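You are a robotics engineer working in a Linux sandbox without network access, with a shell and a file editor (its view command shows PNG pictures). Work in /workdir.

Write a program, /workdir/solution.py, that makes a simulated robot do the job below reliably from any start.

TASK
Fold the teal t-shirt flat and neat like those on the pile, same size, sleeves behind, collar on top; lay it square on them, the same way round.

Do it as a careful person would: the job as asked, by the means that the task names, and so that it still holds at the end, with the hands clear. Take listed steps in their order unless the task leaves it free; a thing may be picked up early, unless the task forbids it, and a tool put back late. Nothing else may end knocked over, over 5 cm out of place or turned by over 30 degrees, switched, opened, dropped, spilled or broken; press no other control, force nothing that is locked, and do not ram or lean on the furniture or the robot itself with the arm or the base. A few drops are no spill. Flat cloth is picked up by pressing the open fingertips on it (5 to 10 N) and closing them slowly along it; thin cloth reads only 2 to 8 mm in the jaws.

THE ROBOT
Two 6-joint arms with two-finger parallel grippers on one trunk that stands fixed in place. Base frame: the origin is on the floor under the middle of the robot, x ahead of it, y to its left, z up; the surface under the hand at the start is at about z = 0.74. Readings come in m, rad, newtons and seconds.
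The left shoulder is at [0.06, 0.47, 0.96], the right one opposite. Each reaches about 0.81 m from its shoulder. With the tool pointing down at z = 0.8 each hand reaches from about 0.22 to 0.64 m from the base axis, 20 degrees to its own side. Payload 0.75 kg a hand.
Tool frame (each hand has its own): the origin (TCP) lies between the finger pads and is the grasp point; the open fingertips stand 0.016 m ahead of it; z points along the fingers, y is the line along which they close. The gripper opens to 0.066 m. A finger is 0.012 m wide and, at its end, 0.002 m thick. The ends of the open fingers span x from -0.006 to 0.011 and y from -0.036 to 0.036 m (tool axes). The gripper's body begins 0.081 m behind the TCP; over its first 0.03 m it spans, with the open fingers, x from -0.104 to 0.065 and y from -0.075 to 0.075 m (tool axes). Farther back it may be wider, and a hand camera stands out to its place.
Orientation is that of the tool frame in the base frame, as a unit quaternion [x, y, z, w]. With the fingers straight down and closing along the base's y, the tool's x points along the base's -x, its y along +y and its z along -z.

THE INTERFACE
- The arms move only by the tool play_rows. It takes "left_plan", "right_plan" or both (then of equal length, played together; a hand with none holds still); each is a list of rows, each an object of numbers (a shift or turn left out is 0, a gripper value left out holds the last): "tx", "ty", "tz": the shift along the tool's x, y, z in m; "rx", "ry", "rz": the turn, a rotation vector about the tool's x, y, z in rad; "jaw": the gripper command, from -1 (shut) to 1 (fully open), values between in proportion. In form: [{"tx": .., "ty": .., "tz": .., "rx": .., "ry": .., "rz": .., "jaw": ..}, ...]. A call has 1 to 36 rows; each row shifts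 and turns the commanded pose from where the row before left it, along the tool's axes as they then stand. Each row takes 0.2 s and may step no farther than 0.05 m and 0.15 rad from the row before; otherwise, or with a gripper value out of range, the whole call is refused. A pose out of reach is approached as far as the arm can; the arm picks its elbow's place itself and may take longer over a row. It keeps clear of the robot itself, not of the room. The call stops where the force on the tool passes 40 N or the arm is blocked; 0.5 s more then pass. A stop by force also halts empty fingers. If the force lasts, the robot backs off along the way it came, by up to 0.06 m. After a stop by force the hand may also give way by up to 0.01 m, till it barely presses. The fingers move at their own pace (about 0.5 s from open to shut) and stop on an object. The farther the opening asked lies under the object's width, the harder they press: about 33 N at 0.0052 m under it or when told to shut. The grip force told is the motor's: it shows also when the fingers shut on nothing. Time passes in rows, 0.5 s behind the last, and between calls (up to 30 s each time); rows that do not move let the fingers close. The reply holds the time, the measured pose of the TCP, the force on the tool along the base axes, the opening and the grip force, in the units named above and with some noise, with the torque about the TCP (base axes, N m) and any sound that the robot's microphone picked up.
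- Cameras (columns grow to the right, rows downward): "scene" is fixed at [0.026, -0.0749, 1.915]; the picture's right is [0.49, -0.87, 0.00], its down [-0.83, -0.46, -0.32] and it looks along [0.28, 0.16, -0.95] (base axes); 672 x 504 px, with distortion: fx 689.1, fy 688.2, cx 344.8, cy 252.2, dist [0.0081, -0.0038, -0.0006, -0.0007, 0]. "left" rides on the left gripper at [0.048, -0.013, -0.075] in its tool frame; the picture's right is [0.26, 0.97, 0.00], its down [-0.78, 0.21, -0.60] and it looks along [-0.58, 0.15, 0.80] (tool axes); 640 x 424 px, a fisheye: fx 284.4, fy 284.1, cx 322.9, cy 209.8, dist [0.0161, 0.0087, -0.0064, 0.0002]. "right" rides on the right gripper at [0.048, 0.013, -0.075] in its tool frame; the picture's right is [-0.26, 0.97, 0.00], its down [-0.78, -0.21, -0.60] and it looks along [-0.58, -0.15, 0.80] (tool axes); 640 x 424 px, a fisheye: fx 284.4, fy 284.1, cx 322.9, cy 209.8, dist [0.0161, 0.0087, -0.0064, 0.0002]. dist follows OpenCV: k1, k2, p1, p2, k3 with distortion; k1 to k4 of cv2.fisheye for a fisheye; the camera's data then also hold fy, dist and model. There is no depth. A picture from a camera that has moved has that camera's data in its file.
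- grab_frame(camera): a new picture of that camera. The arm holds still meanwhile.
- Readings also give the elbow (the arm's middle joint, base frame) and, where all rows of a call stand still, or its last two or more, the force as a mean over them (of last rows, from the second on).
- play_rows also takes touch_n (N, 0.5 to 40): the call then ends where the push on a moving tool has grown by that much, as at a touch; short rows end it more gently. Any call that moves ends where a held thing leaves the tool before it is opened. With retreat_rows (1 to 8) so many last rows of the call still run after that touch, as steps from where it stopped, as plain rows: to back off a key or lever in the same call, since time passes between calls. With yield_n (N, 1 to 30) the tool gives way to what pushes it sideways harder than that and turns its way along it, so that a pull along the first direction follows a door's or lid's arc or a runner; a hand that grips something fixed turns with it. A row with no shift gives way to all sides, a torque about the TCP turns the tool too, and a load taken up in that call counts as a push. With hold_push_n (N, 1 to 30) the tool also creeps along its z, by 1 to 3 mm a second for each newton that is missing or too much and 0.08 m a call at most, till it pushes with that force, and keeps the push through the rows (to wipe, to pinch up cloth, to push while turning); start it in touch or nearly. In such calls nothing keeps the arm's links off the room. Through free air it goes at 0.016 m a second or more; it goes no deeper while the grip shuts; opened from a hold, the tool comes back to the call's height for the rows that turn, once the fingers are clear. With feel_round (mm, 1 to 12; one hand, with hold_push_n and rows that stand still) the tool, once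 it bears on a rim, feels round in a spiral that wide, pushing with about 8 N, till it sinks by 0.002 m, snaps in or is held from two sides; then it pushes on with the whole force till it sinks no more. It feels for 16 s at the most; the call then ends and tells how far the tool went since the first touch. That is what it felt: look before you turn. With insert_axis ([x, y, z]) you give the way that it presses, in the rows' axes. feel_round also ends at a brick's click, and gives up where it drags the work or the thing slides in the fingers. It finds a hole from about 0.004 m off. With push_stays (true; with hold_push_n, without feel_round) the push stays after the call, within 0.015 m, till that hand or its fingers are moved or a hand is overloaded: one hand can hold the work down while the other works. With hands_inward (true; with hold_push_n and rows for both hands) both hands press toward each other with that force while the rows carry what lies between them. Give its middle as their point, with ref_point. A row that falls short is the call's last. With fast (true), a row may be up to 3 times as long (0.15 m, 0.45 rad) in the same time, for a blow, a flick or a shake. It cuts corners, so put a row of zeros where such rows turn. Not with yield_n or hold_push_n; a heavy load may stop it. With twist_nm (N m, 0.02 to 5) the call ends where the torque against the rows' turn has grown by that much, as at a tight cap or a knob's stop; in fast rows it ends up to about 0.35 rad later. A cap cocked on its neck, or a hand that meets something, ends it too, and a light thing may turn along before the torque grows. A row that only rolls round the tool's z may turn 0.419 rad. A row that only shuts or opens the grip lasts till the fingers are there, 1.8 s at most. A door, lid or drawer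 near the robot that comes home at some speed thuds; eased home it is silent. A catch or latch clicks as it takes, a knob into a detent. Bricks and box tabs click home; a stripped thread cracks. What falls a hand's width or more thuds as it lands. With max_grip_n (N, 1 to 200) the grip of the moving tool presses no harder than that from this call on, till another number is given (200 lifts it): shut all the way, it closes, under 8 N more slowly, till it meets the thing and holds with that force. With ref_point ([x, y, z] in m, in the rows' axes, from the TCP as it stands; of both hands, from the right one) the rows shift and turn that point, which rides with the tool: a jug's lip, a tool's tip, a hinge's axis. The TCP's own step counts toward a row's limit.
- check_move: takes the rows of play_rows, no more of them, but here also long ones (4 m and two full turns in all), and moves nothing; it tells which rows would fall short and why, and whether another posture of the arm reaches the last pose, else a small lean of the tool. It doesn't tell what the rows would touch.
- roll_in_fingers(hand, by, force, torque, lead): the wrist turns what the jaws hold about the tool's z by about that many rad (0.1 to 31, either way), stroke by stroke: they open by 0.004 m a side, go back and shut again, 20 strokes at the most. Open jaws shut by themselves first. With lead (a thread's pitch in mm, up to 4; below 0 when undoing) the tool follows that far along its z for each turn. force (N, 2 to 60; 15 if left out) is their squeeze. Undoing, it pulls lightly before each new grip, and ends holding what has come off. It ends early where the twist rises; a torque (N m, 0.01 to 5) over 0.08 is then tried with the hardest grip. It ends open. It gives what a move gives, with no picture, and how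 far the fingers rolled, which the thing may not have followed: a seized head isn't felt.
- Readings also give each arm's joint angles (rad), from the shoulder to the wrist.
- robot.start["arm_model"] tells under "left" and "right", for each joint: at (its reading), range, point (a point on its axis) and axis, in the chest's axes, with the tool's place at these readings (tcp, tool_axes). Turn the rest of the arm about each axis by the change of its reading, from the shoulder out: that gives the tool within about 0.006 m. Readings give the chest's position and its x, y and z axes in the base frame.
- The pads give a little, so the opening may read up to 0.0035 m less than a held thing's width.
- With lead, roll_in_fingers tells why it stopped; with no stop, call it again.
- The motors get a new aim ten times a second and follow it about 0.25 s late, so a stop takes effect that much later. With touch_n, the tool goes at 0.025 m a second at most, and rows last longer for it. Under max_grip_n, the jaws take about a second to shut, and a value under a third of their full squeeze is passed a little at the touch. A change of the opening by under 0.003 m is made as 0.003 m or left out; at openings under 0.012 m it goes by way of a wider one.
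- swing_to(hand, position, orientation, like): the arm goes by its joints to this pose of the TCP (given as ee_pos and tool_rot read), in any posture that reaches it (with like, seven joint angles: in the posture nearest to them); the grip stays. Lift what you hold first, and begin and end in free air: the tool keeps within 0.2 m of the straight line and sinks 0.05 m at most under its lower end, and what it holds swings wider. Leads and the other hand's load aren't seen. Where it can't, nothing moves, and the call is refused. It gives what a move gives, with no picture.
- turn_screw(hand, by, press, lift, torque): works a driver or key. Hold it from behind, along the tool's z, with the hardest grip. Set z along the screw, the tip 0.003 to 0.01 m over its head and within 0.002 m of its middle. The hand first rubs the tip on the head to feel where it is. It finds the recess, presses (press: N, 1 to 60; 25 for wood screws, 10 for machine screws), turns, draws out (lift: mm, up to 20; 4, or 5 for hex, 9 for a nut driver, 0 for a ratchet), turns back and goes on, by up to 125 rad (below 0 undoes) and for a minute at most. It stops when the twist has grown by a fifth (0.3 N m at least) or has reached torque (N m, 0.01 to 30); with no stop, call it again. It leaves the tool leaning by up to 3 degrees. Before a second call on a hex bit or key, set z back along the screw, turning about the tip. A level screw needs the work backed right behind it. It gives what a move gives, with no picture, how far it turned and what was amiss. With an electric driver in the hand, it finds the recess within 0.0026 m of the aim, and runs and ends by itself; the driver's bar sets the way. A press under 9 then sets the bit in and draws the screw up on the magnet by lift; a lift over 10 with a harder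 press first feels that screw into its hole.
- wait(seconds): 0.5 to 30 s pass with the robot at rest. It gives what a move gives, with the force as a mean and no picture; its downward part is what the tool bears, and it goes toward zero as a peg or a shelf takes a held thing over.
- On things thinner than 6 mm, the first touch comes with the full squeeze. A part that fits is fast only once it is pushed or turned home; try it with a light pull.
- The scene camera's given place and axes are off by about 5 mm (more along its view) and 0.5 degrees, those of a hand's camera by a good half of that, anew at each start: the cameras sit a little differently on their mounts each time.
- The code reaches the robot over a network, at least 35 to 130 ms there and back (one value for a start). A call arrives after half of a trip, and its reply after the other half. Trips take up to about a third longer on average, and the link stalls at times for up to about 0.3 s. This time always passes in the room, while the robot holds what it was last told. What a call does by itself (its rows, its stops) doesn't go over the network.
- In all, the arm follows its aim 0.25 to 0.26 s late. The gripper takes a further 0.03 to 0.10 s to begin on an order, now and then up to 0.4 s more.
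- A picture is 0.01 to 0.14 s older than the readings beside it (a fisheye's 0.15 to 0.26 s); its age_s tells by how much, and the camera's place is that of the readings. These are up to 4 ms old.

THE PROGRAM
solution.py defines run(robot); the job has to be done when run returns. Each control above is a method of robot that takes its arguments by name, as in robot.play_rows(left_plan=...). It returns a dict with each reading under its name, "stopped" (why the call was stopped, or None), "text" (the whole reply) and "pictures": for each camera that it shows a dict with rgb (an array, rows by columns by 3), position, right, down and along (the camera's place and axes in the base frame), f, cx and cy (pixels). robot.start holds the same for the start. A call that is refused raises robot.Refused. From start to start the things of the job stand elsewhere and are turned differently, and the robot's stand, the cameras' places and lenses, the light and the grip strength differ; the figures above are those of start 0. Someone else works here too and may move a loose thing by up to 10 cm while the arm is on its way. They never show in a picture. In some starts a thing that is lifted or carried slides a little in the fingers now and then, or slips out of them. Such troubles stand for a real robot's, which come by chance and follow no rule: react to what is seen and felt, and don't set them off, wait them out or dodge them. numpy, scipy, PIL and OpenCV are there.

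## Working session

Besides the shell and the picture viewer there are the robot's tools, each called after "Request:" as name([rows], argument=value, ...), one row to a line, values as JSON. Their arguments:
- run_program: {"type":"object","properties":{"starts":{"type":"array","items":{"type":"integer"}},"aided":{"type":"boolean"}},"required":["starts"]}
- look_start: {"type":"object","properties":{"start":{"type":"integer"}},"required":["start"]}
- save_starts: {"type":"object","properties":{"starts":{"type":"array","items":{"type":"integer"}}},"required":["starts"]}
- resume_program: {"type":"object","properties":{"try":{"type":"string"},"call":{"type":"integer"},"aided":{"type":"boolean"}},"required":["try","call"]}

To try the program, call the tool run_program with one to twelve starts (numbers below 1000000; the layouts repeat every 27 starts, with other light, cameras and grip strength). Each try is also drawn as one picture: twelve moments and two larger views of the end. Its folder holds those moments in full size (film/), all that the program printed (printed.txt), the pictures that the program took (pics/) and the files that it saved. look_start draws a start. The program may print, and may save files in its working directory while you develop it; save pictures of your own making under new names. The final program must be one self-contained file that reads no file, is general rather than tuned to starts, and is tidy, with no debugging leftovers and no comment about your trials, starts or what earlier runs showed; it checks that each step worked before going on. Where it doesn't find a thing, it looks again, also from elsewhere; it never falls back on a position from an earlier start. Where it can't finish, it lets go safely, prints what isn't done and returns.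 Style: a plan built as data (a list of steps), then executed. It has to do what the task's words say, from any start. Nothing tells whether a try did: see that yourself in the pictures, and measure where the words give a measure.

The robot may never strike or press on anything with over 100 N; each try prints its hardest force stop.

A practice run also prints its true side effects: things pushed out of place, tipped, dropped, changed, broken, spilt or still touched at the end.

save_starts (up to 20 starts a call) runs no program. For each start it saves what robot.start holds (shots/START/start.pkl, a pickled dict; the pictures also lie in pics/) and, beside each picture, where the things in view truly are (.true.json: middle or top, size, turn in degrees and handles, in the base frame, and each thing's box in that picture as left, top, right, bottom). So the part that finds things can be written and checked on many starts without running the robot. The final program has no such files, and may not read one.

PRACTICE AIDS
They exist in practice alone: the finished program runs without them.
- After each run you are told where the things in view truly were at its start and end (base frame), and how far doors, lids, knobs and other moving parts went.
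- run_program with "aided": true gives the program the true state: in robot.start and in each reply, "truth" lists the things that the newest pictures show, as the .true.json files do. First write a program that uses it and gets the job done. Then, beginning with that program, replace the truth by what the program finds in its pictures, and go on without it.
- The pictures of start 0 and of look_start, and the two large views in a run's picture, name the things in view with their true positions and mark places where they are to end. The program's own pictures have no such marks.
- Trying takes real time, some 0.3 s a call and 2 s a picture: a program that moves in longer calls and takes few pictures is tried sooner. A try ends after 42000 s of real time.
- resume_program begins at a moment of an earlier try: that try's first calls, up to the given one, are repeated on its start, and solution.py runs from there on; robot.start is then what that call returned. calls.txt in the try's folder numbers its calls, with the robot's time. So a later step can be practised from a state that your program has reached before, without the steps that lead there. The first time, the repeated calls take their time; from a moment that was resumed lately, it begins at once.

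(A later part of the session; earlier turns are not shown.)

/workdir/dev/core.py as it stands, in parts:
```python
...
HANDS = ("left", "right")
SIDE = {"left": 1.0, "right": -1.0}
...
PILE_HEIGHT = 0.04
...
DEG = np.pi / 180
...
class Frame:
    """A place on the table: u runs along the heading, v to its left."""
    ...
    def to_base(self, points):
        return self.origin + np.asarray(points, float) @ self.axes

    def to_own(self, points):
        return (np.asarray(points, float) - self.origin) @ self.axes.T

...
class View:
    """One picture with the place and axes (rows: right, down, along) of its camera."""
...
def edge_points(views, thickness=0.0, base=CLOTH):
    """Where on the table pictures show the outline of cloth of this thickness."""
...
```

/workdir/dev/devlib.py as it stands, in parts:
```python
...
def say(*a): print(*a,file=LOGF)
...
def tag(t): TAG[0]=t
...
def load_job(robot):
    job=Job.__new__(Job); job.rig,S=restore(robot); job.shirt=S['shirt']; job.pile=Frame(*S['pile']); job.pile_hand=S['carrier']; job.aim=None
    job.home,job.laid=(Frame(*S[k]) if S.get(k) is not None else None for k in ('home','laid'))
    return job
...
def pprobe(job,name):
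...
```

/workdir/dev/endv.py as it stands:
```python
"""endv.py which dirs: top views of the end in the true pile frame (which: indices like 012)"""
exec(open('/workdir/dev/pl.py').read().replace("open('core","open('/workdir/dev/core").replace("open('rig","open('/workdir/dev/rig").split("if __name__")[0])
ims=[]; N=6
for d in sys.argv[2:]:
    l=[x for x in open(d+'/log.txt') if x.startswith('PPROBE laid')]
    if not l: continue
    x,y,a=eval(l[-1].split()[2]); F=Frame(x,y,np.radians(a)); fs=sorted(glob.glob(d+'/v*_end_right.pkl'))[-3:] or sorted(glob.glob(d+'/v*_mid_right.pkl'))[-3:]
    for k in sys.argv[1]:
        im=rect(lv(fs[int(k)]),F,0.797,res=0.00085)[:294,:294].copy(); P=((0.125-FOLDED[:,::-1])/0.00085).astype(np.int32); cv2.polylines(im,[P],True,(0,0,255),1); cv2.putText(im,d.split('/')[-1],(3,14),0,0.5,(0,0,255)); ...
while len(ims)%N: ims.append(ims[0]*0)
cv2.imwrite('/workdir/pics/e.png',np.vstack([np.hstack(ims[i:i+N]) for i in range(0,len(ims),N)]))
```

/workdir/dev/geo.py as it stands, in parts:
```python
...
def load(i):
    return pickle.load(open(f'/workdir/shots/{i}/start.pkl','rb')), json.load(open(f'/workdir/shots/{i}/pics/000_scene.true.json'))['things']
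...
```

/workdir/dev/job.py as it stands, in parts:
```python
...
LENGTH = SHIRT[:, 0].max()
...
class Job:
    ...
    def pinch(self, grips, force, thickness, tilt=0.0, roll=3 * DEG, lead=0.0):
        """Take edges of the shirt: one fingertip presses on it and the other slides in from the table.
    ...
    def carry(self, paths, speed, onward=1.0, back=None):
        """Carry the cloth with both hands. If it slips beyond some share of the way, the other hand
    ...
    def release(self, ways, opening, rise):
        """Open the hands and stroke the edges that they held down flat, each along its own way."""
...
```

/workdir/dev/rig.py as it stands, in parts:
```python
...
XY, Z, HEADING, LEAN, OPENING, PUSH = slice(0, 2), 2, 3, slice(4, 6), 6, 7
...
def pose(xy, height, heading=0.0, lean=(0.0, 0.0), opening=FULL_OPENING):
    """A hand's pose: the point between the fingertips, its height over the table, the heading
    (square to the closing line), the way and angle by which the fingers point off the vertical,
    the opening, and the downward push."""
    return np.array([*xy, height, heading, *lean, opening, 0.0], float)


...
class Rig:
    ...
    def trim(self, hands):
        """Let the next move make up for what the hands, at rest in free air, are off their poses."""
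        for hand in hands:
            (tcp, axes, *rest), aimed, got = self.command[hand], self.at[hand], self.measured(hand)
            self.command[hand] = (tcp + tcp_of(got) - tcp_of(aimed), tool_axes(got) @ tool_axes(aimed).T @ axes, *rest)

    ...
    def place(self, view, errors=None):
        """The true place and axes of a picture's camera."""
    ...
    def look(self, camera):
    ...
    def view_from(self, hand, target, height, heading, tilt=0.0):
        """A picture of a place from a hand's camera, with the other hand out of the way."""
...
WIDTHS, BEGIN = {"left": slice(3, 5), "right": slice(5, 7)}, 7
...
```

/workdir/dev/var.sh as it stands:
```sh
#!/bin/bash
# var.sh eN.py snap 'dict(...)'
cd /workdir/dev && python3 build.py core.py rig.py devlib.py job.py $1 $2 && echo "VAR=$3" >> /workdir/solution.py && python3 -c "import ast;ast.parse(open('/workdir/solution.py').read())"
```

View /workdir/pics/m.png

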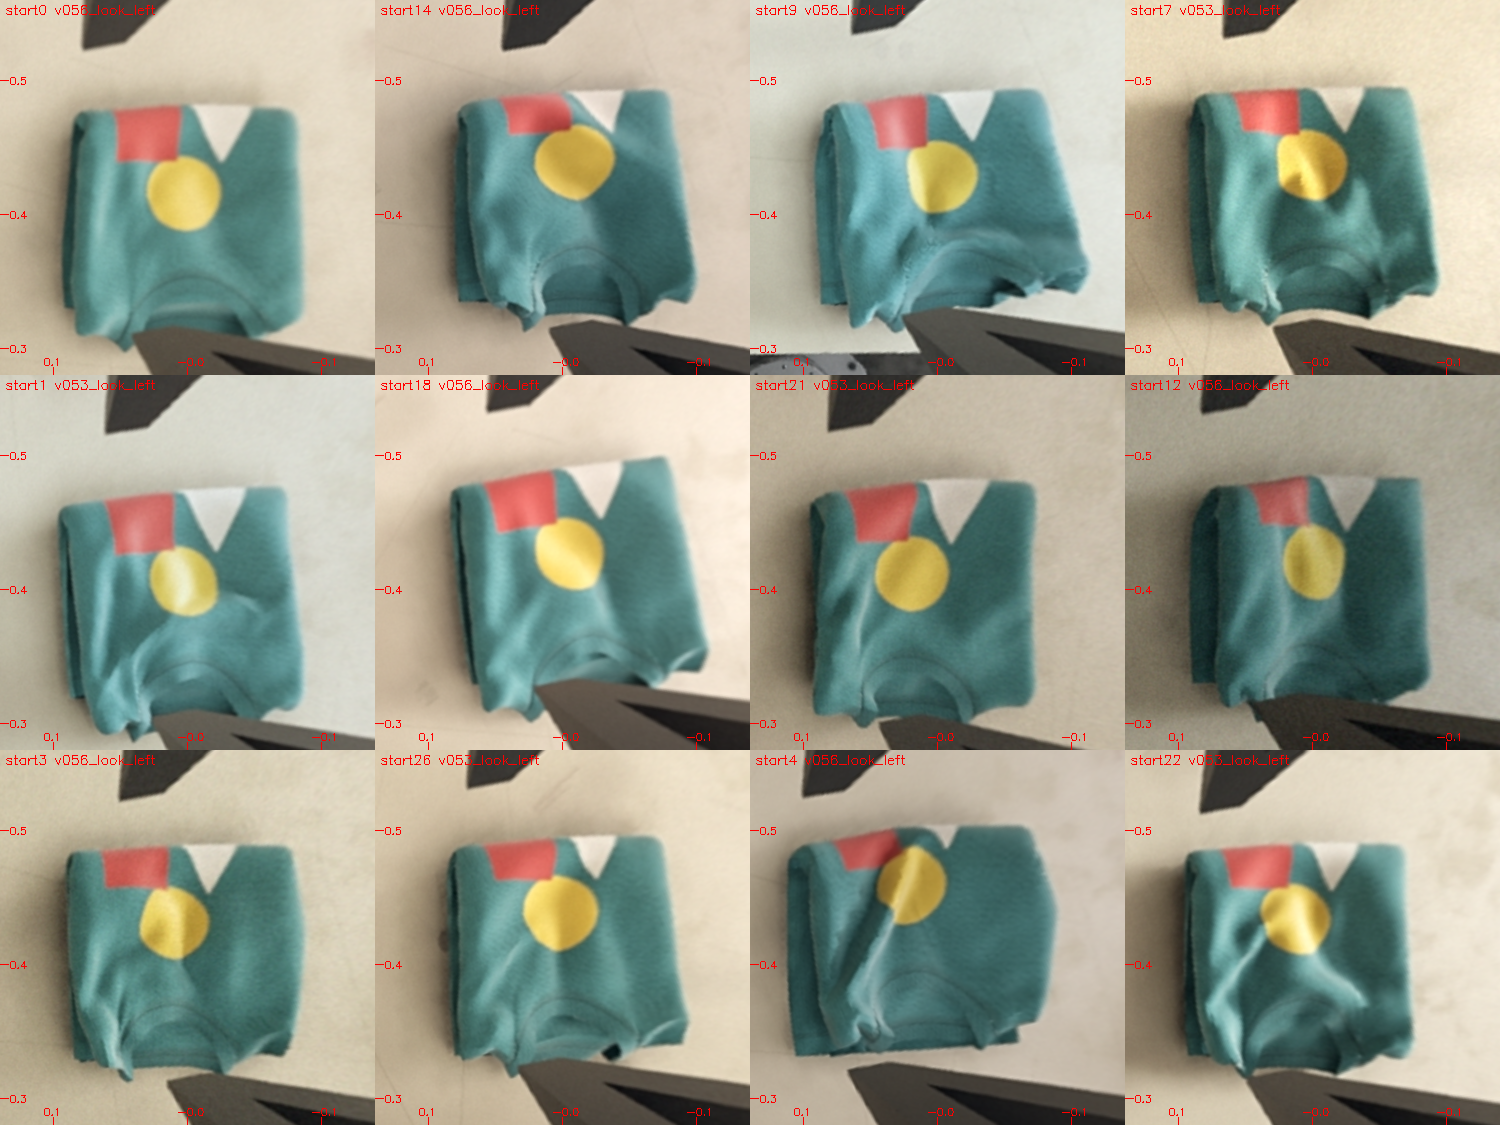

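```bash
cd /workdir/runs && grep SNAP 041_start0/log.txt; t=$(grep 'SNAP fetch' 041_start0/log.txt | cut -d' ' -f3); grep -n -B2 -A2 " $t" 041_start0/calls.txt; cd ../dev; cat > e28.py <<'E'


def run(robot):
    job=load_job(robot); rig=job.rig
    pile, middle, tilt, apart, inset = job.pile, job.middle(), 18*DEG, 0.044, 0.018
    grip = inset - (LENGTH - job.shirt[BEGIN]) / 2
    job.pinch({h: (middle.to_base((grip, SIDE[h] * apart)), middle.heading + np.pi, middle.heading + SIDE[h] * np.pi / 2, inset + 0.016) for h in HANDS}, 6.0, 0.004, -tilt, 5 * DEG, 0.002)
    def held(hand, place, u, height):
        return pose(place.to_base((u, SIDE[hand] * apart)), height, place.heading + SIDE[hand] * np.pi / 2, -SIDE[hand] * place.axes[1] * tilt, 0)
    tag('lift'); job.carry({h: [held(h, middle, grip, 0.02), held(h, middle, grip - 0.01, PILE_HEIGHT + 0.04)] for h in HANDS}, 0.1)
    rig.trim(HANDS); say('START',pile.to_own(rig.at['left'][XY]))
    for u,z in VAR:
        tag('lay'); job.carry({h:[held(h,pile,u,PILE_HEIGHT+z)] for h in HANDS},0.08,0.0)
        r=robot.grab_frame(camera='scene'); T=r.get('truth',[]); v=View('scene',r['pictures']['scene']); v.position,v.axes=rig.place(v); rig.keep(v)
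        T=T+robot.grab_frame(camera='right').get('truth',[]); T={(t['name'],round(t['centre'][2],2) if t['name'][0]=='f' else 0):t for t in T}.values()
        o=lambda p:'(%d,%d,%d)'%(*(pile.to_own(p[:2])*1000),(p[2]-0.78)*1000)
        say('STEP',u,z,' '.join(o(t['centre']) for t in T if t['name'][0]=='f'),'|',' '.join(o(p) for t in T if t['name'][0]=='t' for p in t['own_corners']+[t['neck']]))
    for c in HANDS: rig.look(c)
    job.release({h: -pile.axes[0] * 0.015 for h in HANDS}, 0.026, 0.004)
    tag('end'); [rig.view_from(job.pile_hand, pile.origin, 0.24, pile.heading + a * DEG) for a in (0, -70)]; pprobe(job, 'laid')
E
./var.sh e28.py ../runs/041_start0/snap_fetch.pkl "[(0.085,0.0375),(0.06,0.052),(0.04,0.064),(0.02,0.07),(0,0.075),(-0.018,0.065),(-0.037,0.054),(-0.059,0.04),(-0.067,0.018)]"
```

```text
SNAP survey 91.4
SNAP room 114.2
SNAP flap1 186.3
SNAP flap2 227.8
SNAP half 294.9
SNAP round 334.7
SNAP fetch 372.2
SNAP onpile 407.9
SNAP back 450.5
247-247 368.5 s grab_frame
248-248 368.7 s grab_frame
249:249 372.2 s play_rows
250-250 376.8 s play_rows
251-251 377.9 s wait
```

Request:
resume_program(try="041_start0", call=249, aided=true)

```text
start 0: the program ran to its end; ended at 418 s after 52 calls; force stops 0; side effects: club pile was pushed out of place; picture: runs/042_start0/film.png
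truly, at the start (base frame, m): teal t-shirt middle [0.407, 0.119, 0.742], its own corners (two of the hem, then the upper outer ends) [[0.21, 0.006, 0.742], [0.241, 0.273, 0.745], [0.518, 0.316, 0.743], [0.47, -0.099, 0.743]], the middle of its top edge [0.566, 0.1, 0.742], 100% lying open; folded teal t-shirt middle [0.454, -0.296, 0.77], turned -77.0 degrees; folded teal t-shirt middle [0.454, -0.299, 0.75], turned -79.0 degrees
truly, at the end (base frame, m): teal t-shirt middle [0.386, 0.025, 0.792], its own corners (two of the hem, then the upper outer ends) [[0.457, 0.089, 0.792], [0.448, -0.016, 0.791], [0.434, 0.047, 0.787], [0.421, 0.001, 0.792]], the middle of its top edge [0.471, 0.035, 0.781], 29% lying open; folded teal t-shirt middle [0.382, 0.018, 0.77], turned -95.0 degrees; folded teal t-shirt middle [0.378, 0.004, 0.75], turned -97.0 degrees
```

```bash
cd /workdir/runs && d=$(ls -d 04* | tail -1); echo $d; grep -E '^(START|STEP|PPROBE|close)' $d/log.txt | cut -c1-150; python3 ../dev/vm.py 5 crop=0.22,0.7,-0.16,0.2 z=0.78 $d/v*_lay_scene.pkl $(ls $d/v*_end_right.pkl | head -1):o
```

```text
042_start0
close    t=388/796 l xy=[0.532 0.048] h=6.0 a=[ 86.   3. -19.] d=[-0.7 -5.4  3.5] F=[-10.0, 5.4, 14.0] w=3.2 g=33
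close    t=388/796 r xy=[ 0.523 -0.022] h=5.3 a=[-93.   6.  18.] d=[-3.4  7.   2.8] F=[-8.8, -5.6, 12.6] w=3.0 g=10
START [0.139 0.051]
STEP 0.085 0.0375 (2,2,-10) (0,-11,-30) | (193,62,-27) (179,-36,-28) (171,28,-34) (156,-21,-30) (216,10,-38)
STEP 0.06 0.052 (2,2,-10) (0,-11,-30) | (166,61,-26) (149,-36,-28) (142,27,-32) (130,-21,-26) (187,9,-38)
STEP 0.04 0.064 (2,2,-10) (0,-11,-30) | (147,69,-24) (127,-35,-26) (120,29,-31) (115,-16,-16) (161,19,-38)
STEP 0.02 0.07 (2,2,-10) (0,-11,-30) | (130,71,-23) (115,-34,-21) (107,30,-19) (105,-15,0) (135,21,-38)
STEP 0 0.075 (2,2,-10) (0,-11,-30) | (113,73,-10) (108,-28,-10) (96,33,0) (90,-13,13) (110,22,-29)
STEP -0.018 0.065 (2,2,-10) (0,-11,-30) | (105,76,1) (103,-27,0) (86,34,6) (78,-12,14) (108,25,-19)
STEP -0.037 0.054 (2,2,-10) (0,-11,-30) | (91,76,8) (89,-27,10) (70,34,7) (61,-12,12) (103,24,-6)
STEP -0.059 0.04 (2,2,-10) (0,-11,-30) | (75,75,11) (73,-27,11) (55,34,7) (46,-12,12) (92,25,-1)
STEP -0.067 0.018 (2,2,-10) (0,-11,-30) | (72,77,15) (70,-26,12) (53,34,7) (43,-12,12) (90,24,1)
PPROBE laid (0.382,0.018,-5.0) low(-2,-14,-2) (68,77,12) (68,-28,11) (49,33,7) (40,-13,12) (87,24,1) (3,7,12) top 36
```

View /workdir/pics/m.png

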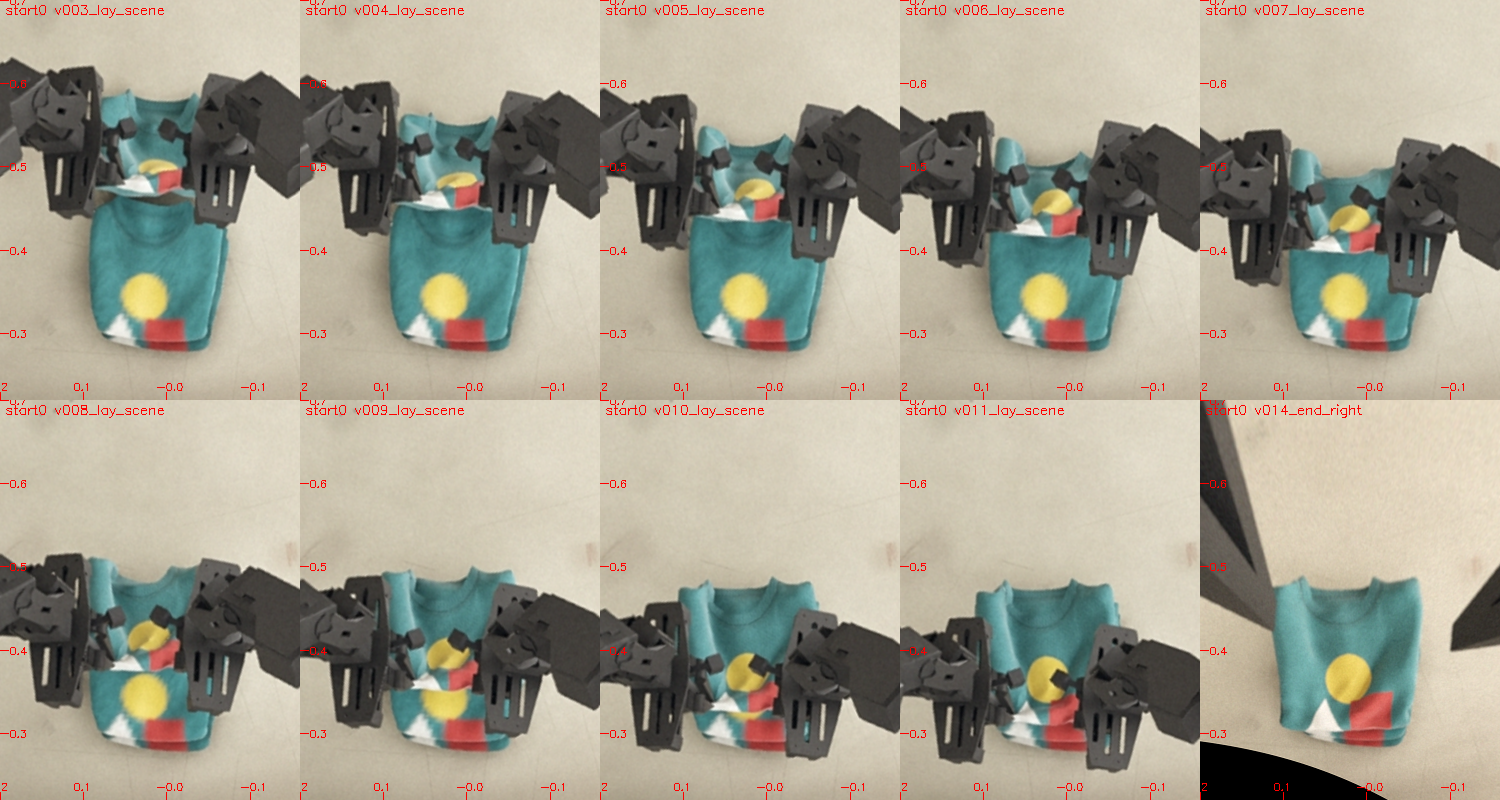

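```bash
cd /workdir/dev; cat > e29.py <<'E'


def run(robot):
    job=load_job(robot); rig=job.rig
    pile, middle, tilt, apart, inset = job.pile, job.middle(), 18*DEG, 0.044, 0.018
    grip = inset - (LENGTH - job.shirt[BEGIN]) / 2
    job.pinch({h: (middle.to_base((grip, SIDE[h] * apart)), middle.heading + np.pi, middle.heading + SIDE[h] * np.pi / 2, inset + 0.016) for h in HANDS}, 6.0, 0.004, -tilt, 5 * DEG, 0.002)
    def held(hand, place, u, height):
        return pose(place.to_base((u, SIDE[hand] * apart)), height, place.heading + SIDE[hand] * np.pi / 2, -SIDE[hand] * place.axes[1] * tilt, 0)
    tag('lift'); job.carry({h: [held(h, middle, grip, 0.02), held(h, middle, grip - 0.01, PILE_HEIGHT + 0.04)] for h in HANDS}, 0.1)
    rig.trim(HANDS); say('START',pile.to_own(rig.at['left'][XY]),VAR)
    for speed,part in VAR:
        tag('lay'); job.carry({h:[held(h,pile,u,PILE_HEIGHT+z) for u,z in part] for h in HANDS},speed,0.0)
        T=robot.grab_frame(camera='scene').get('truth',[])
        o=lambda p:'(%d,%d,%d)'%(*(pile.to_own(p[:2])*1000),(p[2]-0.78)*1000)
        say('STEP',part[-1],' '.join(o(t['centre']) for t in T if t['name'][0]=='f'),'|',' '.join(o(p) for t in T if t['name'][0]=='t' for p in t['own_corners']+[t['neck']]))
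    pprobe(job, 'held')
E
./var.sh e29.py ../runs/041_start0/snap_fetch.pkl "[(0.08,[(0.085,0.0375),(0.04,0.064),(0,0.075),(-0.037,0.054),(-0.059,0.04),(-0.067,0.018)])]"
```

```text
(no output)
```

Request:
resume_program(try="041_start0", call=249, aided=true)

```text
start 0: the program ran to its end; ended at 394 s after 15 calls; force stops 0; side effects: club pile was pushed out of place; club tee is still touched; picture: runs/043_start0/film.png
truly, at the start (base frame, m): teal t-shirt middle [0.407, 0.119, 0.742], its own corners (two of the hem, then the upper outer ends) [[0.21, 0.006, 0.742], [0.241, 0.273, 0.745], [0.518, 0.316, 0.743], [0.47, -0.099, 0.743]], the middle of its top edge [0.566, 0.1, 0.742], 100% lying open; folded teal t-shirt middle [0.454, -0.296, 0.77], turned -77.0 degrees; folded teal t-shirt middle [0.454, -0.299, 0.75], turned -79.0 degrees
truly, at the end (base frame, m): teal t-shirt middle [0.385, 0.015, 0.792], its own corners (two of the hem, then the upper outer ends) [[0.458, 0.071, 0.794], [0.438, -0.032, 0.792], [0.433, 0.033, 0.786], [0.415, -0.013, 0.792]], the middle of its top edge [0.474, 0.013, 0.777], 29% lying open; folded teal t-shirt middle [0.378, 0.018, 0.77], turned -94.0 degrees; folded teal t-shirt middle [0.377, 0.004, 0.75], turned -97.0 degrees
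```

```bash
cd /workdir/runs && d=$(ls -d 04* | tail -1); echo $d; grep -E '^(START|STEP|PPROBE|close)' $d/log.txt | cut -c1-170
```

```text
043_start0
close    t=388/59 l xy=[0.532 0.048] h=6.6 a=[ 86.   4. -19.] d=[-0.9 -5.8  4.1] F=[-3.5, 1.3, 13.0] w=4.0 g=12
close    t=388/59 r xy=[ 0.524 -0.022] h=5.9 a=[-93.   6.  18.] d=[-2.6  6.4  3.4] F=[-10.1, -6.2, 11.9] w=4.6 g=6
START [0.139 0.051] [(0.08, [(0.085, 0.0375), (0.04, 0.064), (0, 0.075), (-0.037, 0.054), (-0.059, 0.04), (-0.067, 0.018)])]
STEP (-0.067, 0.018) (-1,2,-10) (-1,-11,-30) | (74,60,14) (62,-43,12) (52,21,6) (38,-26,11) (94,4,-3)
PPROBE held (0.378,0.018,-4.0) low(0,-14,-3) (76,58,14) (63,-45,12) (53,18,6) (39,-28,11) (96,1,-3) (7,-2,12) top 38
```

```bash
cd /workdir/dev; ./var.sh e29.py ../runs/041_start0/snap_fetch.pkl "[(0.2,[(0.085,0.0375),(0.04,0.064),(0,0.075),(-0.037,0.054),(-0.059,0.04),(-0.067,0.018)])]"
```

```text
(no output)
```

Request:
resume_program(try="041_start0", call=249, aided=true)

```text
start 0: the program ran to its end; ended at 392 s after 15 calls; force stops 0; side effects: club pile was pushed out of place; club tee is still touched; picture: runs/044_start0/film.png
truly, at the start (base frame, m): teal t-shirt middle [0.407, 0.119, 0.742], its own corners (two of the hem, then the upper outer ends) [[0.21, 0.006, 0.742], [0.241, 0.273, 0.745], [0.518, 0.316, 0.743], [0.47, -0.099, 0.743]], the middle of its top edge [0.566, 0.1, 0.742], 100% lying open; folded teal t-shirt middle [0.454, -0.296, 0.77], turned -77.0 degrees; folded teal t-shirt middle [0.454, -0.299, 0.75], turned -79.0 degrees
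truly, at the end (base frame, m): teal t-shirt middle [0.384, 0.016, 0.792], its own corners (two of the hem, then the upper outer ends) [[0.46, 0.081, 0.794], [0.443, -0.029, 0.785], [0.433, 0.035, 0.788], [0.417, -0.011, 0.792]], the middle of its top edge [0.462, 0.018, 0.771], 28% lying open; folded teal t-shirt middle [0.355, 0.023, 0.77], turned -97.0 degrees; folded teal t-shirt middle [0.373, 0.004, 0.75], turned -98.0 degrees
```

```bash
cd /workdir/dev; ./var.sh e29.py ../runs/041_start0/snap_fetch.pkl "[(0.025,[(0.085,0.0375),(0.04,0.064),(0,0.075),(-0.037,0.054),(-0.059,0.04),(-0.067,0.018)])]"
```

```text
(no output)
```

Request:
resume_program(try="041_start0", call=249, aided=true)

```text
start 0: the program ran to its end; ended at 402 s after 16 calls; force stops 0; side effects: club pile was pushed out of place; club tee is still touched; picture: runs/045_start0/film.png
truly, at the start (base frame, m): teal t-shirt middle [0.407, 0.119, 0.742], its own corners (two of the hem, then the upper outer ends) [[0.21, 0.006, 0.742], [0.241, 0.273, 0.745], [0.518, 0.316, 0.743], [0.47, -0.099, 0.743]], the middle of its top edge [0.566, 0.1, 0.742], 100% lying open; folded teal t-shirt middle [0.454, -0.296, 0.77], turned -77.0 degrees; folded teal t-shirt middle [0.454, -0.299, 0.75], turned -79.0 degrees
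truly, at the end (base frame, m): teal t-shirt middle [0.379, 0.009, 0.792], its own corners (two of the hem, then the upper outer ends) [[0.458, 0.065, 0.793], [0.435, -0.038, 0.792], [0.425, 0.02, 0.787], [0.403, -0.022, 0.791]], the middle of its top edge [0.466, -0.006, 0.782], 29% lying open; folded teal t-shirt middle [0.382, 0.018, 0.77], turned -95.0 degrees; folded teal t-shirt middle [0.378, 0.004, 0.75], turned -97.0 degrees
```

```bash
cd /workdir/dev; ./var.sh e29.py ../runs/041_start0/snap_fetch.pkl "[(0.08,[p]) for p in [(0.085,0.05),(0.04,0.098),(0.02,0.107),(0,0.115),(-0.018,0.099),(-0.037,0.083),(-0.059,0.04),(-0.067,0.018)]]"
```

```text
(no output)
```

Request:
resume_program(try="041_start0", call=249, aided=true)

```text
start 0: the program ran to its end; ended at 400 s after 29 calls; force stops 0; side effects: club pile was pushed out of place; club tee is still touched; picture: runs/046_start0/film.png
truly, at the start (base frame, m): teal t-shirt middle [0.407, 0.119, 0.742], its own corners (two of the hem, then the upper outer ends) [[0.21, 0.006, 0.742], [0.241, 0.273, 0.745], [0.518, 0.316, 0.743], [0.47, -0.099, 0.743]], the middle of its top edge [0.566, 0.1, 0.742], 100% lying open; folded teal t-shirt middle [0.454, -0.296, 0.77], turned -77.0 degrees; folded teal t-shirt middle [0.454, -0.299, 0.75], turned -79.0 degrees
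truly, at the end (base frame, m): teal t-shirt middle [0.384, 0.015, 0.792], its own corners (two of the hem, then the upper outer ends) [[0.456, 0.074, 0.792], [0.437, -0.031, 0.79], [0.428, 0.033, 0.786], [0.413, -0.014, 0.79]], the middle of its top edge [0.478, 0.013, 0.777], 30% lying open; folded teal t-shirt middle [0.382, 0.018, 0.77], turned -95.0 degrees; folded teal t-shirt middle [0.378, 0.004, 0.75], turned -97.0 degrees
```

```bash
cd /workdir/runs && for d in $(ls -d 04* | tail -3); do echo $d; grep -E '^(START|STEP|PPROBE)' $d/log.txt | cut -c1-150; done
```

```text
044_start0
START [0.139 0.051] [(0.2, [(0.085, 0.0375), (0.04, 0.064), (0, 0.075), (-0.037, 0.054), (-0.059, 0.04), (-0.067, 0.018)])]
STEP (-0.067, 0.018) (-24,5,-10) (-5,-12,-30) | (75,70,14) (67,-40,5) (52,23,8) (39,-23,12) (82,8,-9)
PPROBE held (0.355,0.023,-7.0) low(20,-16,-1) (97,70,14) (93,-40,6) (75,21,8) (65,-26,12) (106,8,-9) (29,-3,12) top 44
045_start0
START [0.139 0.051] [(0.025, [(0.085, 0.0375), (0.04, 0.064), (0, 0.075), (-0.037, 0.054), (-0.059, 0.04), (-0.067, 0.018)])]
STEP (-0.067, 0.018) (2,2,-10) (0,-11,-30) | (75,54,13) (59,-49,12) (45,7,7) (26,-35,11) (88,-15,2)
PPROBE held (0.382,0.018,-5.0) low(-2,-14,-2) (71,53,13) (57,-51,12) (42,5,7) (24,-38,11) (85,-16,2) (-2,-9,12) top 38
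046_start0
START [0.139 0.051] [(0.08, [(0.085, 0.05)]), (0.08, [(0.04, 0.098)]), (0.08, [(0.02, 0.107)]), (0.08, [(0, 0.115)]), (0.08, [(-0.018, 0.099)]), (0.08
STEP (0.085, 0.05) (2,2,-10) (0,-11,-30) | (186,48,-28) (162,-48,-28) (159,16,-35) (143,-31,-28) (207,-5,-38)
STEP (0.04, 0.098) (2,2,-10) (0,-11,-30) | (123,58,-24) (107,-46,-15) (100,19,-8) (94,-27,9) (134,0,-38)
STEP (0.02, 0.107) (2,2,-10) (0,-11,-30) | (114,56,-3) (97,-44,0) (87,19,7) (77,-28,20) (110,0,-31)
STEP (0, 0.115) (2,2,-10) (0,-11,-30) | (91,56,9) (71,-43,10) (57,19,9) (49,-27,22) (98,2,-19)
STEP (-0.018, 0.099) (2,2,-10) (0,-11,-30) | (87,58,10) (68,-42,10) (54,20,6) (44,-27,15) (99,2,-16)
STEP (-0.037, 0.083) (2,2,-10) (0,-11,-30) | (78,61,11) (63,-42,10) (49,20,6) (38,-27,12) (99,3,-9)
STEP (-0.059, 0.04) (2,2,-10) (0,-11,-30) | (74,63,11) (62,-42,10) (48,20,6) (37,-27,10) (99,3,-5)
STEP (-0.067, 0.018) (2,2,-10) (0,-11,-30) | (72,63,12) (61,-42,10) (47,20,6) (36,-27,10) (98,4,-3)
PPROBE held (0.382,0.018,-5.0) low(-2,-14,-2) (68,62,12) (59,-44,10) (44,18,6) (33,-29,10) (96,3,-3) (2,-2,12) top 36
```

```bash
cd /workdir/runs && sed -n '/===== fetch 0/,/===== fetch 1/p' 041_start26/log.txt | grep -E '^(down|shove|up|     \||goal|disc)' | cut -c1-170; grep -hE '^(down|shove) ' 041_start{9,7}/log.txt | grep ' r ' | tail -0; for s in 1 18 21 12 0 14 9 7; do grep -E '^PROBE (half|round)' 041_start$s/log.txt | tr '\n' ' '; echo; done; python3 ../dev/endv.py 0 041_start{0,14,9,7,1,18,21,12,3,26,4,22}
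```

```text
goal (0.373,0.025,-3.8)
disc [-0.035  0.009]
down     t=331/1821 r xy=[ 0.342 -0.525] h=44.3 a=[ 0.  0. -0.] d=[ 0.7  0.7 -0.7] F=[1.7, 0.3, 1.8] w=65.9 g=0
down     t=332/1824 r xy=[ 0.34  -0.525] h=34.4 a=[-0. -0.  0.] d=[-0.9  0.9 -2.6] F=[-0.3, -0.1, 8.1] w=65.9 g=0
down     t=333/1826 r xy=[ 0.34  -0.525] h=32.4 a=[-0. -1.  0.] d=[-1.5  1.  -2. ] F=[1.1, -0.5, 3.5] w=65.9 g=0
shove    t=334/1828 r xy=[ 0.34  -0.525] h=35.0 a=[ 0. -0.  0.] d=[ -33.  -495.2    0.6] F=[-6.6, 1.8, 14.5] w=65.9 g=0
     | stopped in row 1 (right hand): the force on the tool passed its limit at 40 N (the readings are from after the stop); the commanded pose is now the measured one
shove    t=335/1829 r xy=[ 0.34  -0.526] h=37.1 a=[-0. -0.  0.] d=[ 0.1 -0.3 -1.9] F=[-0.9, 0.3, -2.1] w=65.9 g=0
shove    t=336/1831 r xy=[ 0.341 -0.526] h=39.0 a=[ 0. -0.  0.] d=[ 0.8 -0.4 -0. ] F=[-2.4, -0.2, 0.8] w=65.9 g=0
up       t=337/1833 r xy=[ 0.34  -0.526] h=145.2 a=[-0. -1. -0.] d=[-0.  -0.6 -3.7] F=[0.2, -0.4, -3.5] w=65.9 g=0
up       t=339/1835 l xy=[0.315 0.439] h=197.4 a=[-29.  -1.  -1.] d=[-5.2 -1.5 -2.6] F=[1.4, -0.1, 0.4] w=63.8 g=0
up       t=339/1835 r xy=[ 0.321 -0.442] h=196.1 a=[30. -1. -0.] d=[ 0.9 -1.7 -3.9] F=[0.7, 0.5, -2.5] w=65.9 g=0
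PROBE half (310,53,7) (317,-55,11) (299,-35,5) (297,-30,19) (355,-1,2) top 33 PROBE round (297,65,7) (302,-44,11) (284,-24,5) (284,-20,20) (341,6,2) top 30 
PROBE half (330,56,13) (310,-37,12) (324,-21,10) (273,-3,14) (348,0,2) top 34 PROBE round (320,67,9) (299,-31,11) (313,-14,9) (266,3,14) (340,6,2) top 32 
PROBE half (312,51,11) (309,-33,13) (307,41,6) (293,-15,13) (353,2,2) top 38 PROBE round (300,37,8) (294,-47,13) (292,28,5) (281,-27,14) (339,-8,2) top 36 
PROBE half (317,56,12) (317,-39,12) (277,-1,5) (288,-15,13) (349,8,3) top 43 PROBE round (315,51,9) (311,-47,12) (276,-7,5) (287,-15,15) (342,6,2) top 43 
PROBE half (328,62,14) (316,-38,12) (310,25,10) (292,-23,12) (348,8,2) top 34 PROBE round (320,57,14) (306,-43,12) (299,20,7) (284,-28,12) (342,3,2) top 33 
PROBE half (329,56,16) (324,-44,14) (287,-39,13) (304,0,5) (348,-2,5) top 43 PROBE round (321,60,16) (314,-40,13) (278,-35,13) (293,3,5) (336,6,5) top 42 
PROBE half (343,53,13) (339,-36,12) (319,-47,11) (324,10,9) (355,9,6) top 52 PROBE round (318,41,12) (310,-46,10) (289,-55,11) (294,1,11) (334,1,3) top 48 
PROBE half (341,47,13) (331,-41,14) (308,-19,7) (319,6,9) (354,0,7) top 42 PROBE round (319,44,14) (309,-43,11) (284,-22,6) (291,2,7) (333,-1,6) top 38 
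```

View /workdir/pics/e.png

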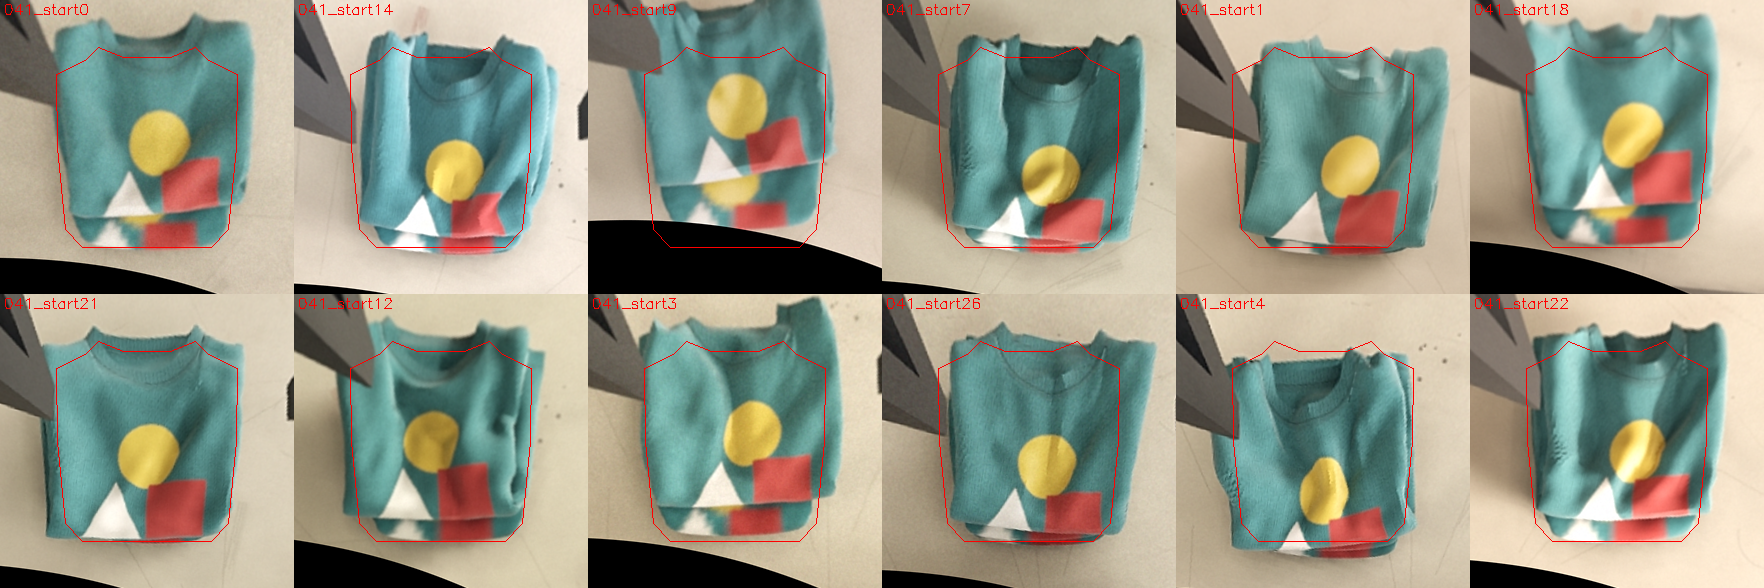

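```bash
cd /workdir/runs && fs=""; for s in 1 26 21 14; do for c in left right scene; do fs="$fs $(ls 041_start$s/v*_lay_$c.pkl | head -1):o"; done; done; python3 ../dev/vm.py 6 crop=0.24,0.54,-0.13,0.17 z=0.79 w=270 $fs; cp ../pics/m.png ../pics/m1.png; python3 ../dev/vm.py 3 w=540 $(ls 041_start1/v*_lay_{left,right}.pkl) $(ls 041_start1/v*_over_left.pkl | tail -1); python3 -c "
import cv2,numpy as np
a,b=cv2.imread('../pics/m1.png'),cv2.imread('../pics/m.png'); cv2.imwrite('../pics/m.png',np.vstack([a,b]))"
```

```text
(no output)
```

View /workdir/pics/m.png

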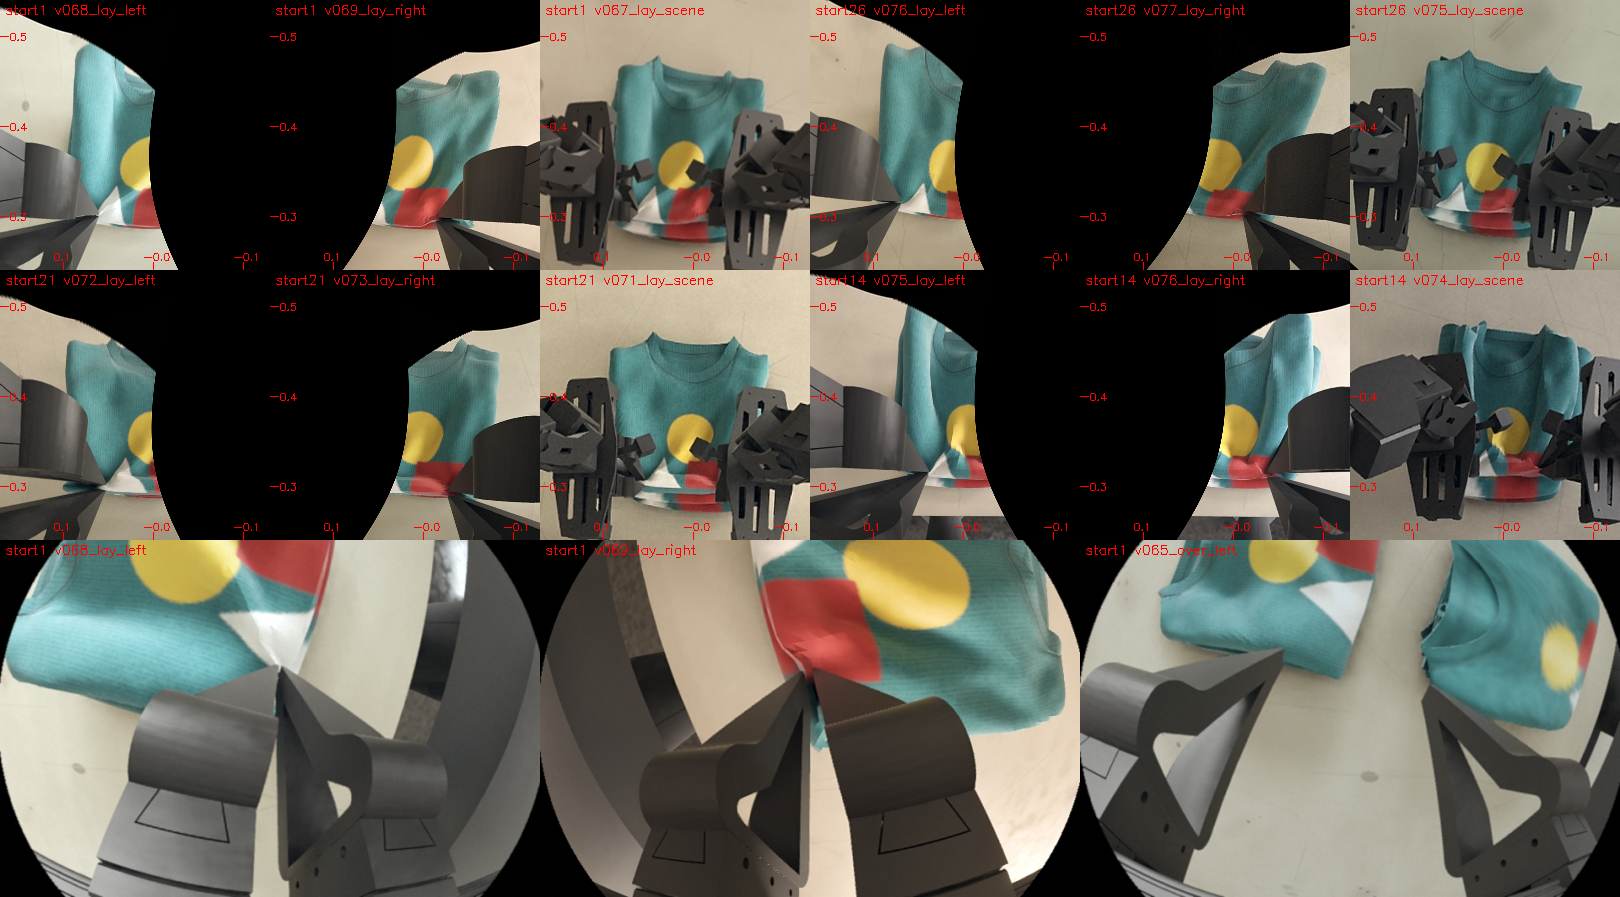

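```bash
cd /workdir/runs && cat > ../dev/lv.py <<'E'
import pickle,glob,sys,numpy as np
exec(open('/workdir/dev/core.py').read()+open('/workdir/dev/rig.py').read())
np.set_printoptions(precision=3,suppress=True,linewidth=200)
def lv(f):
    v=View.__new__(View); v.__dict__=pickle.load(open(f,'rb')); return v
E
python3 - <<'E'
exec(open('/workdir/dev/lv.py').read())
for d in sorted(glob.glob('041_start*'))+['042_start0']:
    S=pickle.load(open(('041_start0' if d[2]=='2' else d)+'/snap_fetch.pkl','rb')); pile=Frame(*S['pile'])
    vs=[lv(sorted(glob.glob(f'{d}/v*_lay_{c}.pkl'))[0]) for c in HANDS]
    l=[x for x in open(d+'/log.txt') if x.startswith(('PPROBE held','PPROBE laid'))][0].split(); x,y,a=eval(l[2]); T=Frame(x,y,a*DEG)
    P=[eval(w) for w in l[3:] if w[0]=='(']; P=pile.to_own(T.to_base(np.array(P)[:,:2]/1000))*1000
    out=[]
    for v in vs:
        u,w=pile.to_own(edge_points([v],base=0.792)).T; s=SIDE[v.name]; k=(u>0.02)&(u<0.12)&(s*w>0.04)
        out.append((k.sum(),np.percentile(s*w[k],75)*1000 if k.any() else 0))
    print(d,'n',out[0][0],out[1][0],'L %.0f R %.0f e=%.0f'%(out[0][1],out[1][1],(out[0][1]-out[1][1])/2),'| true neck %.0f hem %.0f centre %.0f'%(P[4,1],P[:2,1].mean(),P[5,1]))
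E
```

```text
041_start0 n 29 36 L 85 R 89 e=-2 | true neck 2 hem 13 centre 0
041_start1 n 28 44 L 73 R 96 e=-11 | true neck -6 hem -4 centre -3
041_start12 n 44 33 L 93 R 82 e=5 | true neck 7 hem 2 centre 7
041_start14 n 36 27 L 73 R 93 e=-10 | true neck -3 hem -5 centre -1
041_start18 n 45 44 L 89 R 82 e=4 | true neck 1 hem 17 centre 4
041_start21 n 39 53 L 87 R 88 e=-0 | true neck -13 hem -9 centre -7
041_start22 n 32 35 L 74 R 96 e=-11 | true neck -14 hem -8 centre -7
041_start26 n 34 56 L 75 R 105 e=-15 | true neck -13 hem -23 centre -6
041_start3 n 34 40 L 83 R 94 e=-6 | true neck -13 hem -5 centre -5
041_start4 n 42 32 L 96 R 73 e=11 | true neck 17 hem 18 centre 11
041_start7 n 11 41 L 74 R 94 e=-10 | true neck -14 hem -12 centre -7
041_start9 n 43 36 L 96 R 75 e=11 | true neck 8 hem 13 centre 4
042_start0 n 47 29 L 100 R 75 e=13 | true neck 25 hem 26 centre 9
```

```bash
cd /workdir/runs && sed -n '/===== back 0/,$p' 041_start12/log.txt | grep -E '^(down|shove|     \||goal|disc|folded|PPROBE)' | cut -c1-150 | awk '!/^down/ || ++n%3==0'; grep -E '^laid' 041_start12/log.txt; for s in 0 14 9 7 1 18 21 12 3 26 4 22; do echo -n "$s:$(sed -n '/===== fetch 0/,/===== onp/p' 041_start$s/log.txt | grep -c ^disc)/$(sed -n '/===== back 0/,$p' 041_start$s/log.txt | grep -c ^disc) "; done; python3 ../dev/vm.py 4 w=400 $(ls 041_start12/v*_pile_right.pkl | tail -8 | sed -n '1p;3p;5p;7p')
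```

```text
disc [-0.028  0.009]
down     t=449/2530 r xy=[0.376 0.008] h=48.8 a=[9. 0. 0.] d=[-0.7  0.8  0.8] F=[-3.6, -5.1, 11.8] w=65.5 g=0
shove    t=454/2649 r xy=[ 0.503 -0.281] h=49.2 a=[-20.  -0.   1.] d=[-4.8 11.9  1.2] F=[1.2, 4.8, 7.2] w=65.0 g=0
shove    t=456/2676 r xy=[ 0.507 -0.291] h=49.4 a=[-20.  -0.   1.] d=[-1.   1.5  1.4] F=[1.5, -0.2, 2.6] w=65.4 g=0
folded (0.499,-0.288,-21.1)
PPROBE pile (0.486,-0.278,-17.0) low(11,-14,-3) (75,54,9) (72,-55,11) (32,-10,5) (46,-16,13) (97,4,0) (9,5,12) top 35
disc [-0.029  0.01 ]
down     t=475/2736 r xy=[ 0.502 -0.291] h=47.9 a=[-8.  0. -0.] d=[ 0.5 -2.   0. ] F=[-2.0, -1.6, 14.0] w=65.7 g=0
shove    t=477/2767 r xy=[ 0.511 -0.305] h=46.4 a=[-21.  -0.  -1.] d=[  3.7 -12.7  -1.5] F=[-4.4, -5.3, 9.7] w=65.9 g=0
shove    t=479/2789 r xy=[ 0.51  -0.294] h=47.8 a=[-21.   1.  -1.] d=[ 2.4 -1.9 -0.1] F=[5.9, 2.4, 4.9] w=65.7 g=0
folded (0.500,-0.297,-24.6)
PPROBE pile (0.487,-0.285,-19.0) low(11,-16,-4) (77,55,9) (71,-55,12) (32,-11,5) (47,-13,13) (99,6,-2) (11,7,12) top 35
disc [-0.026  0.016]
down     t=498/2847 r xy=[ 0.503 -0.299] h=47.1 a=[-12.   0.   0.] d=[ 0.8 -0.4 -0. ] F=[0.3, 0.9, 12.6] w=65.5 g=0
shove    t=500/2879 r xy=[ 0.512 -0.305] h=45.4 a=[-21.  -0.  -0.] d=[  4.6 -13.   -1.7] F=[-1.5, -4.3, 8.5] w=65.9 g=1
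shove    t=502/2904 r xy=[ 0.509 -0.292] h=45.8 a=[-21.  -0.  -0.] d=[ 1.1  0.2 -1.4] F=[0.9, 1.1, 7.0] w=65.7 g=0
folded (0.498,-0.295,-29.0)
PPROBE pile (0.487,-0.277,-22.0) low(13,-16,-3) (79,55,9) (72,-56,11) (36,-5,5) (50,-10,13) (100,7,-3) (13,7,12) top 34
PPROBE laid (0.487,-0.277,-22.0) low(13,-16,-3) (79,55,9) (72,-56,11) (36,-5,5) (50,-10,13) (100,7,-3) (13,7,12) top 34
laid (-0.003,0.000,-2.9)
0:1/1 14:1/1 9:1/2 7:1/1 1:1/2 18:1/1 21:1/1 12:1/3 3:1/1 26:2/1 4:1/1 22:1/1 
```

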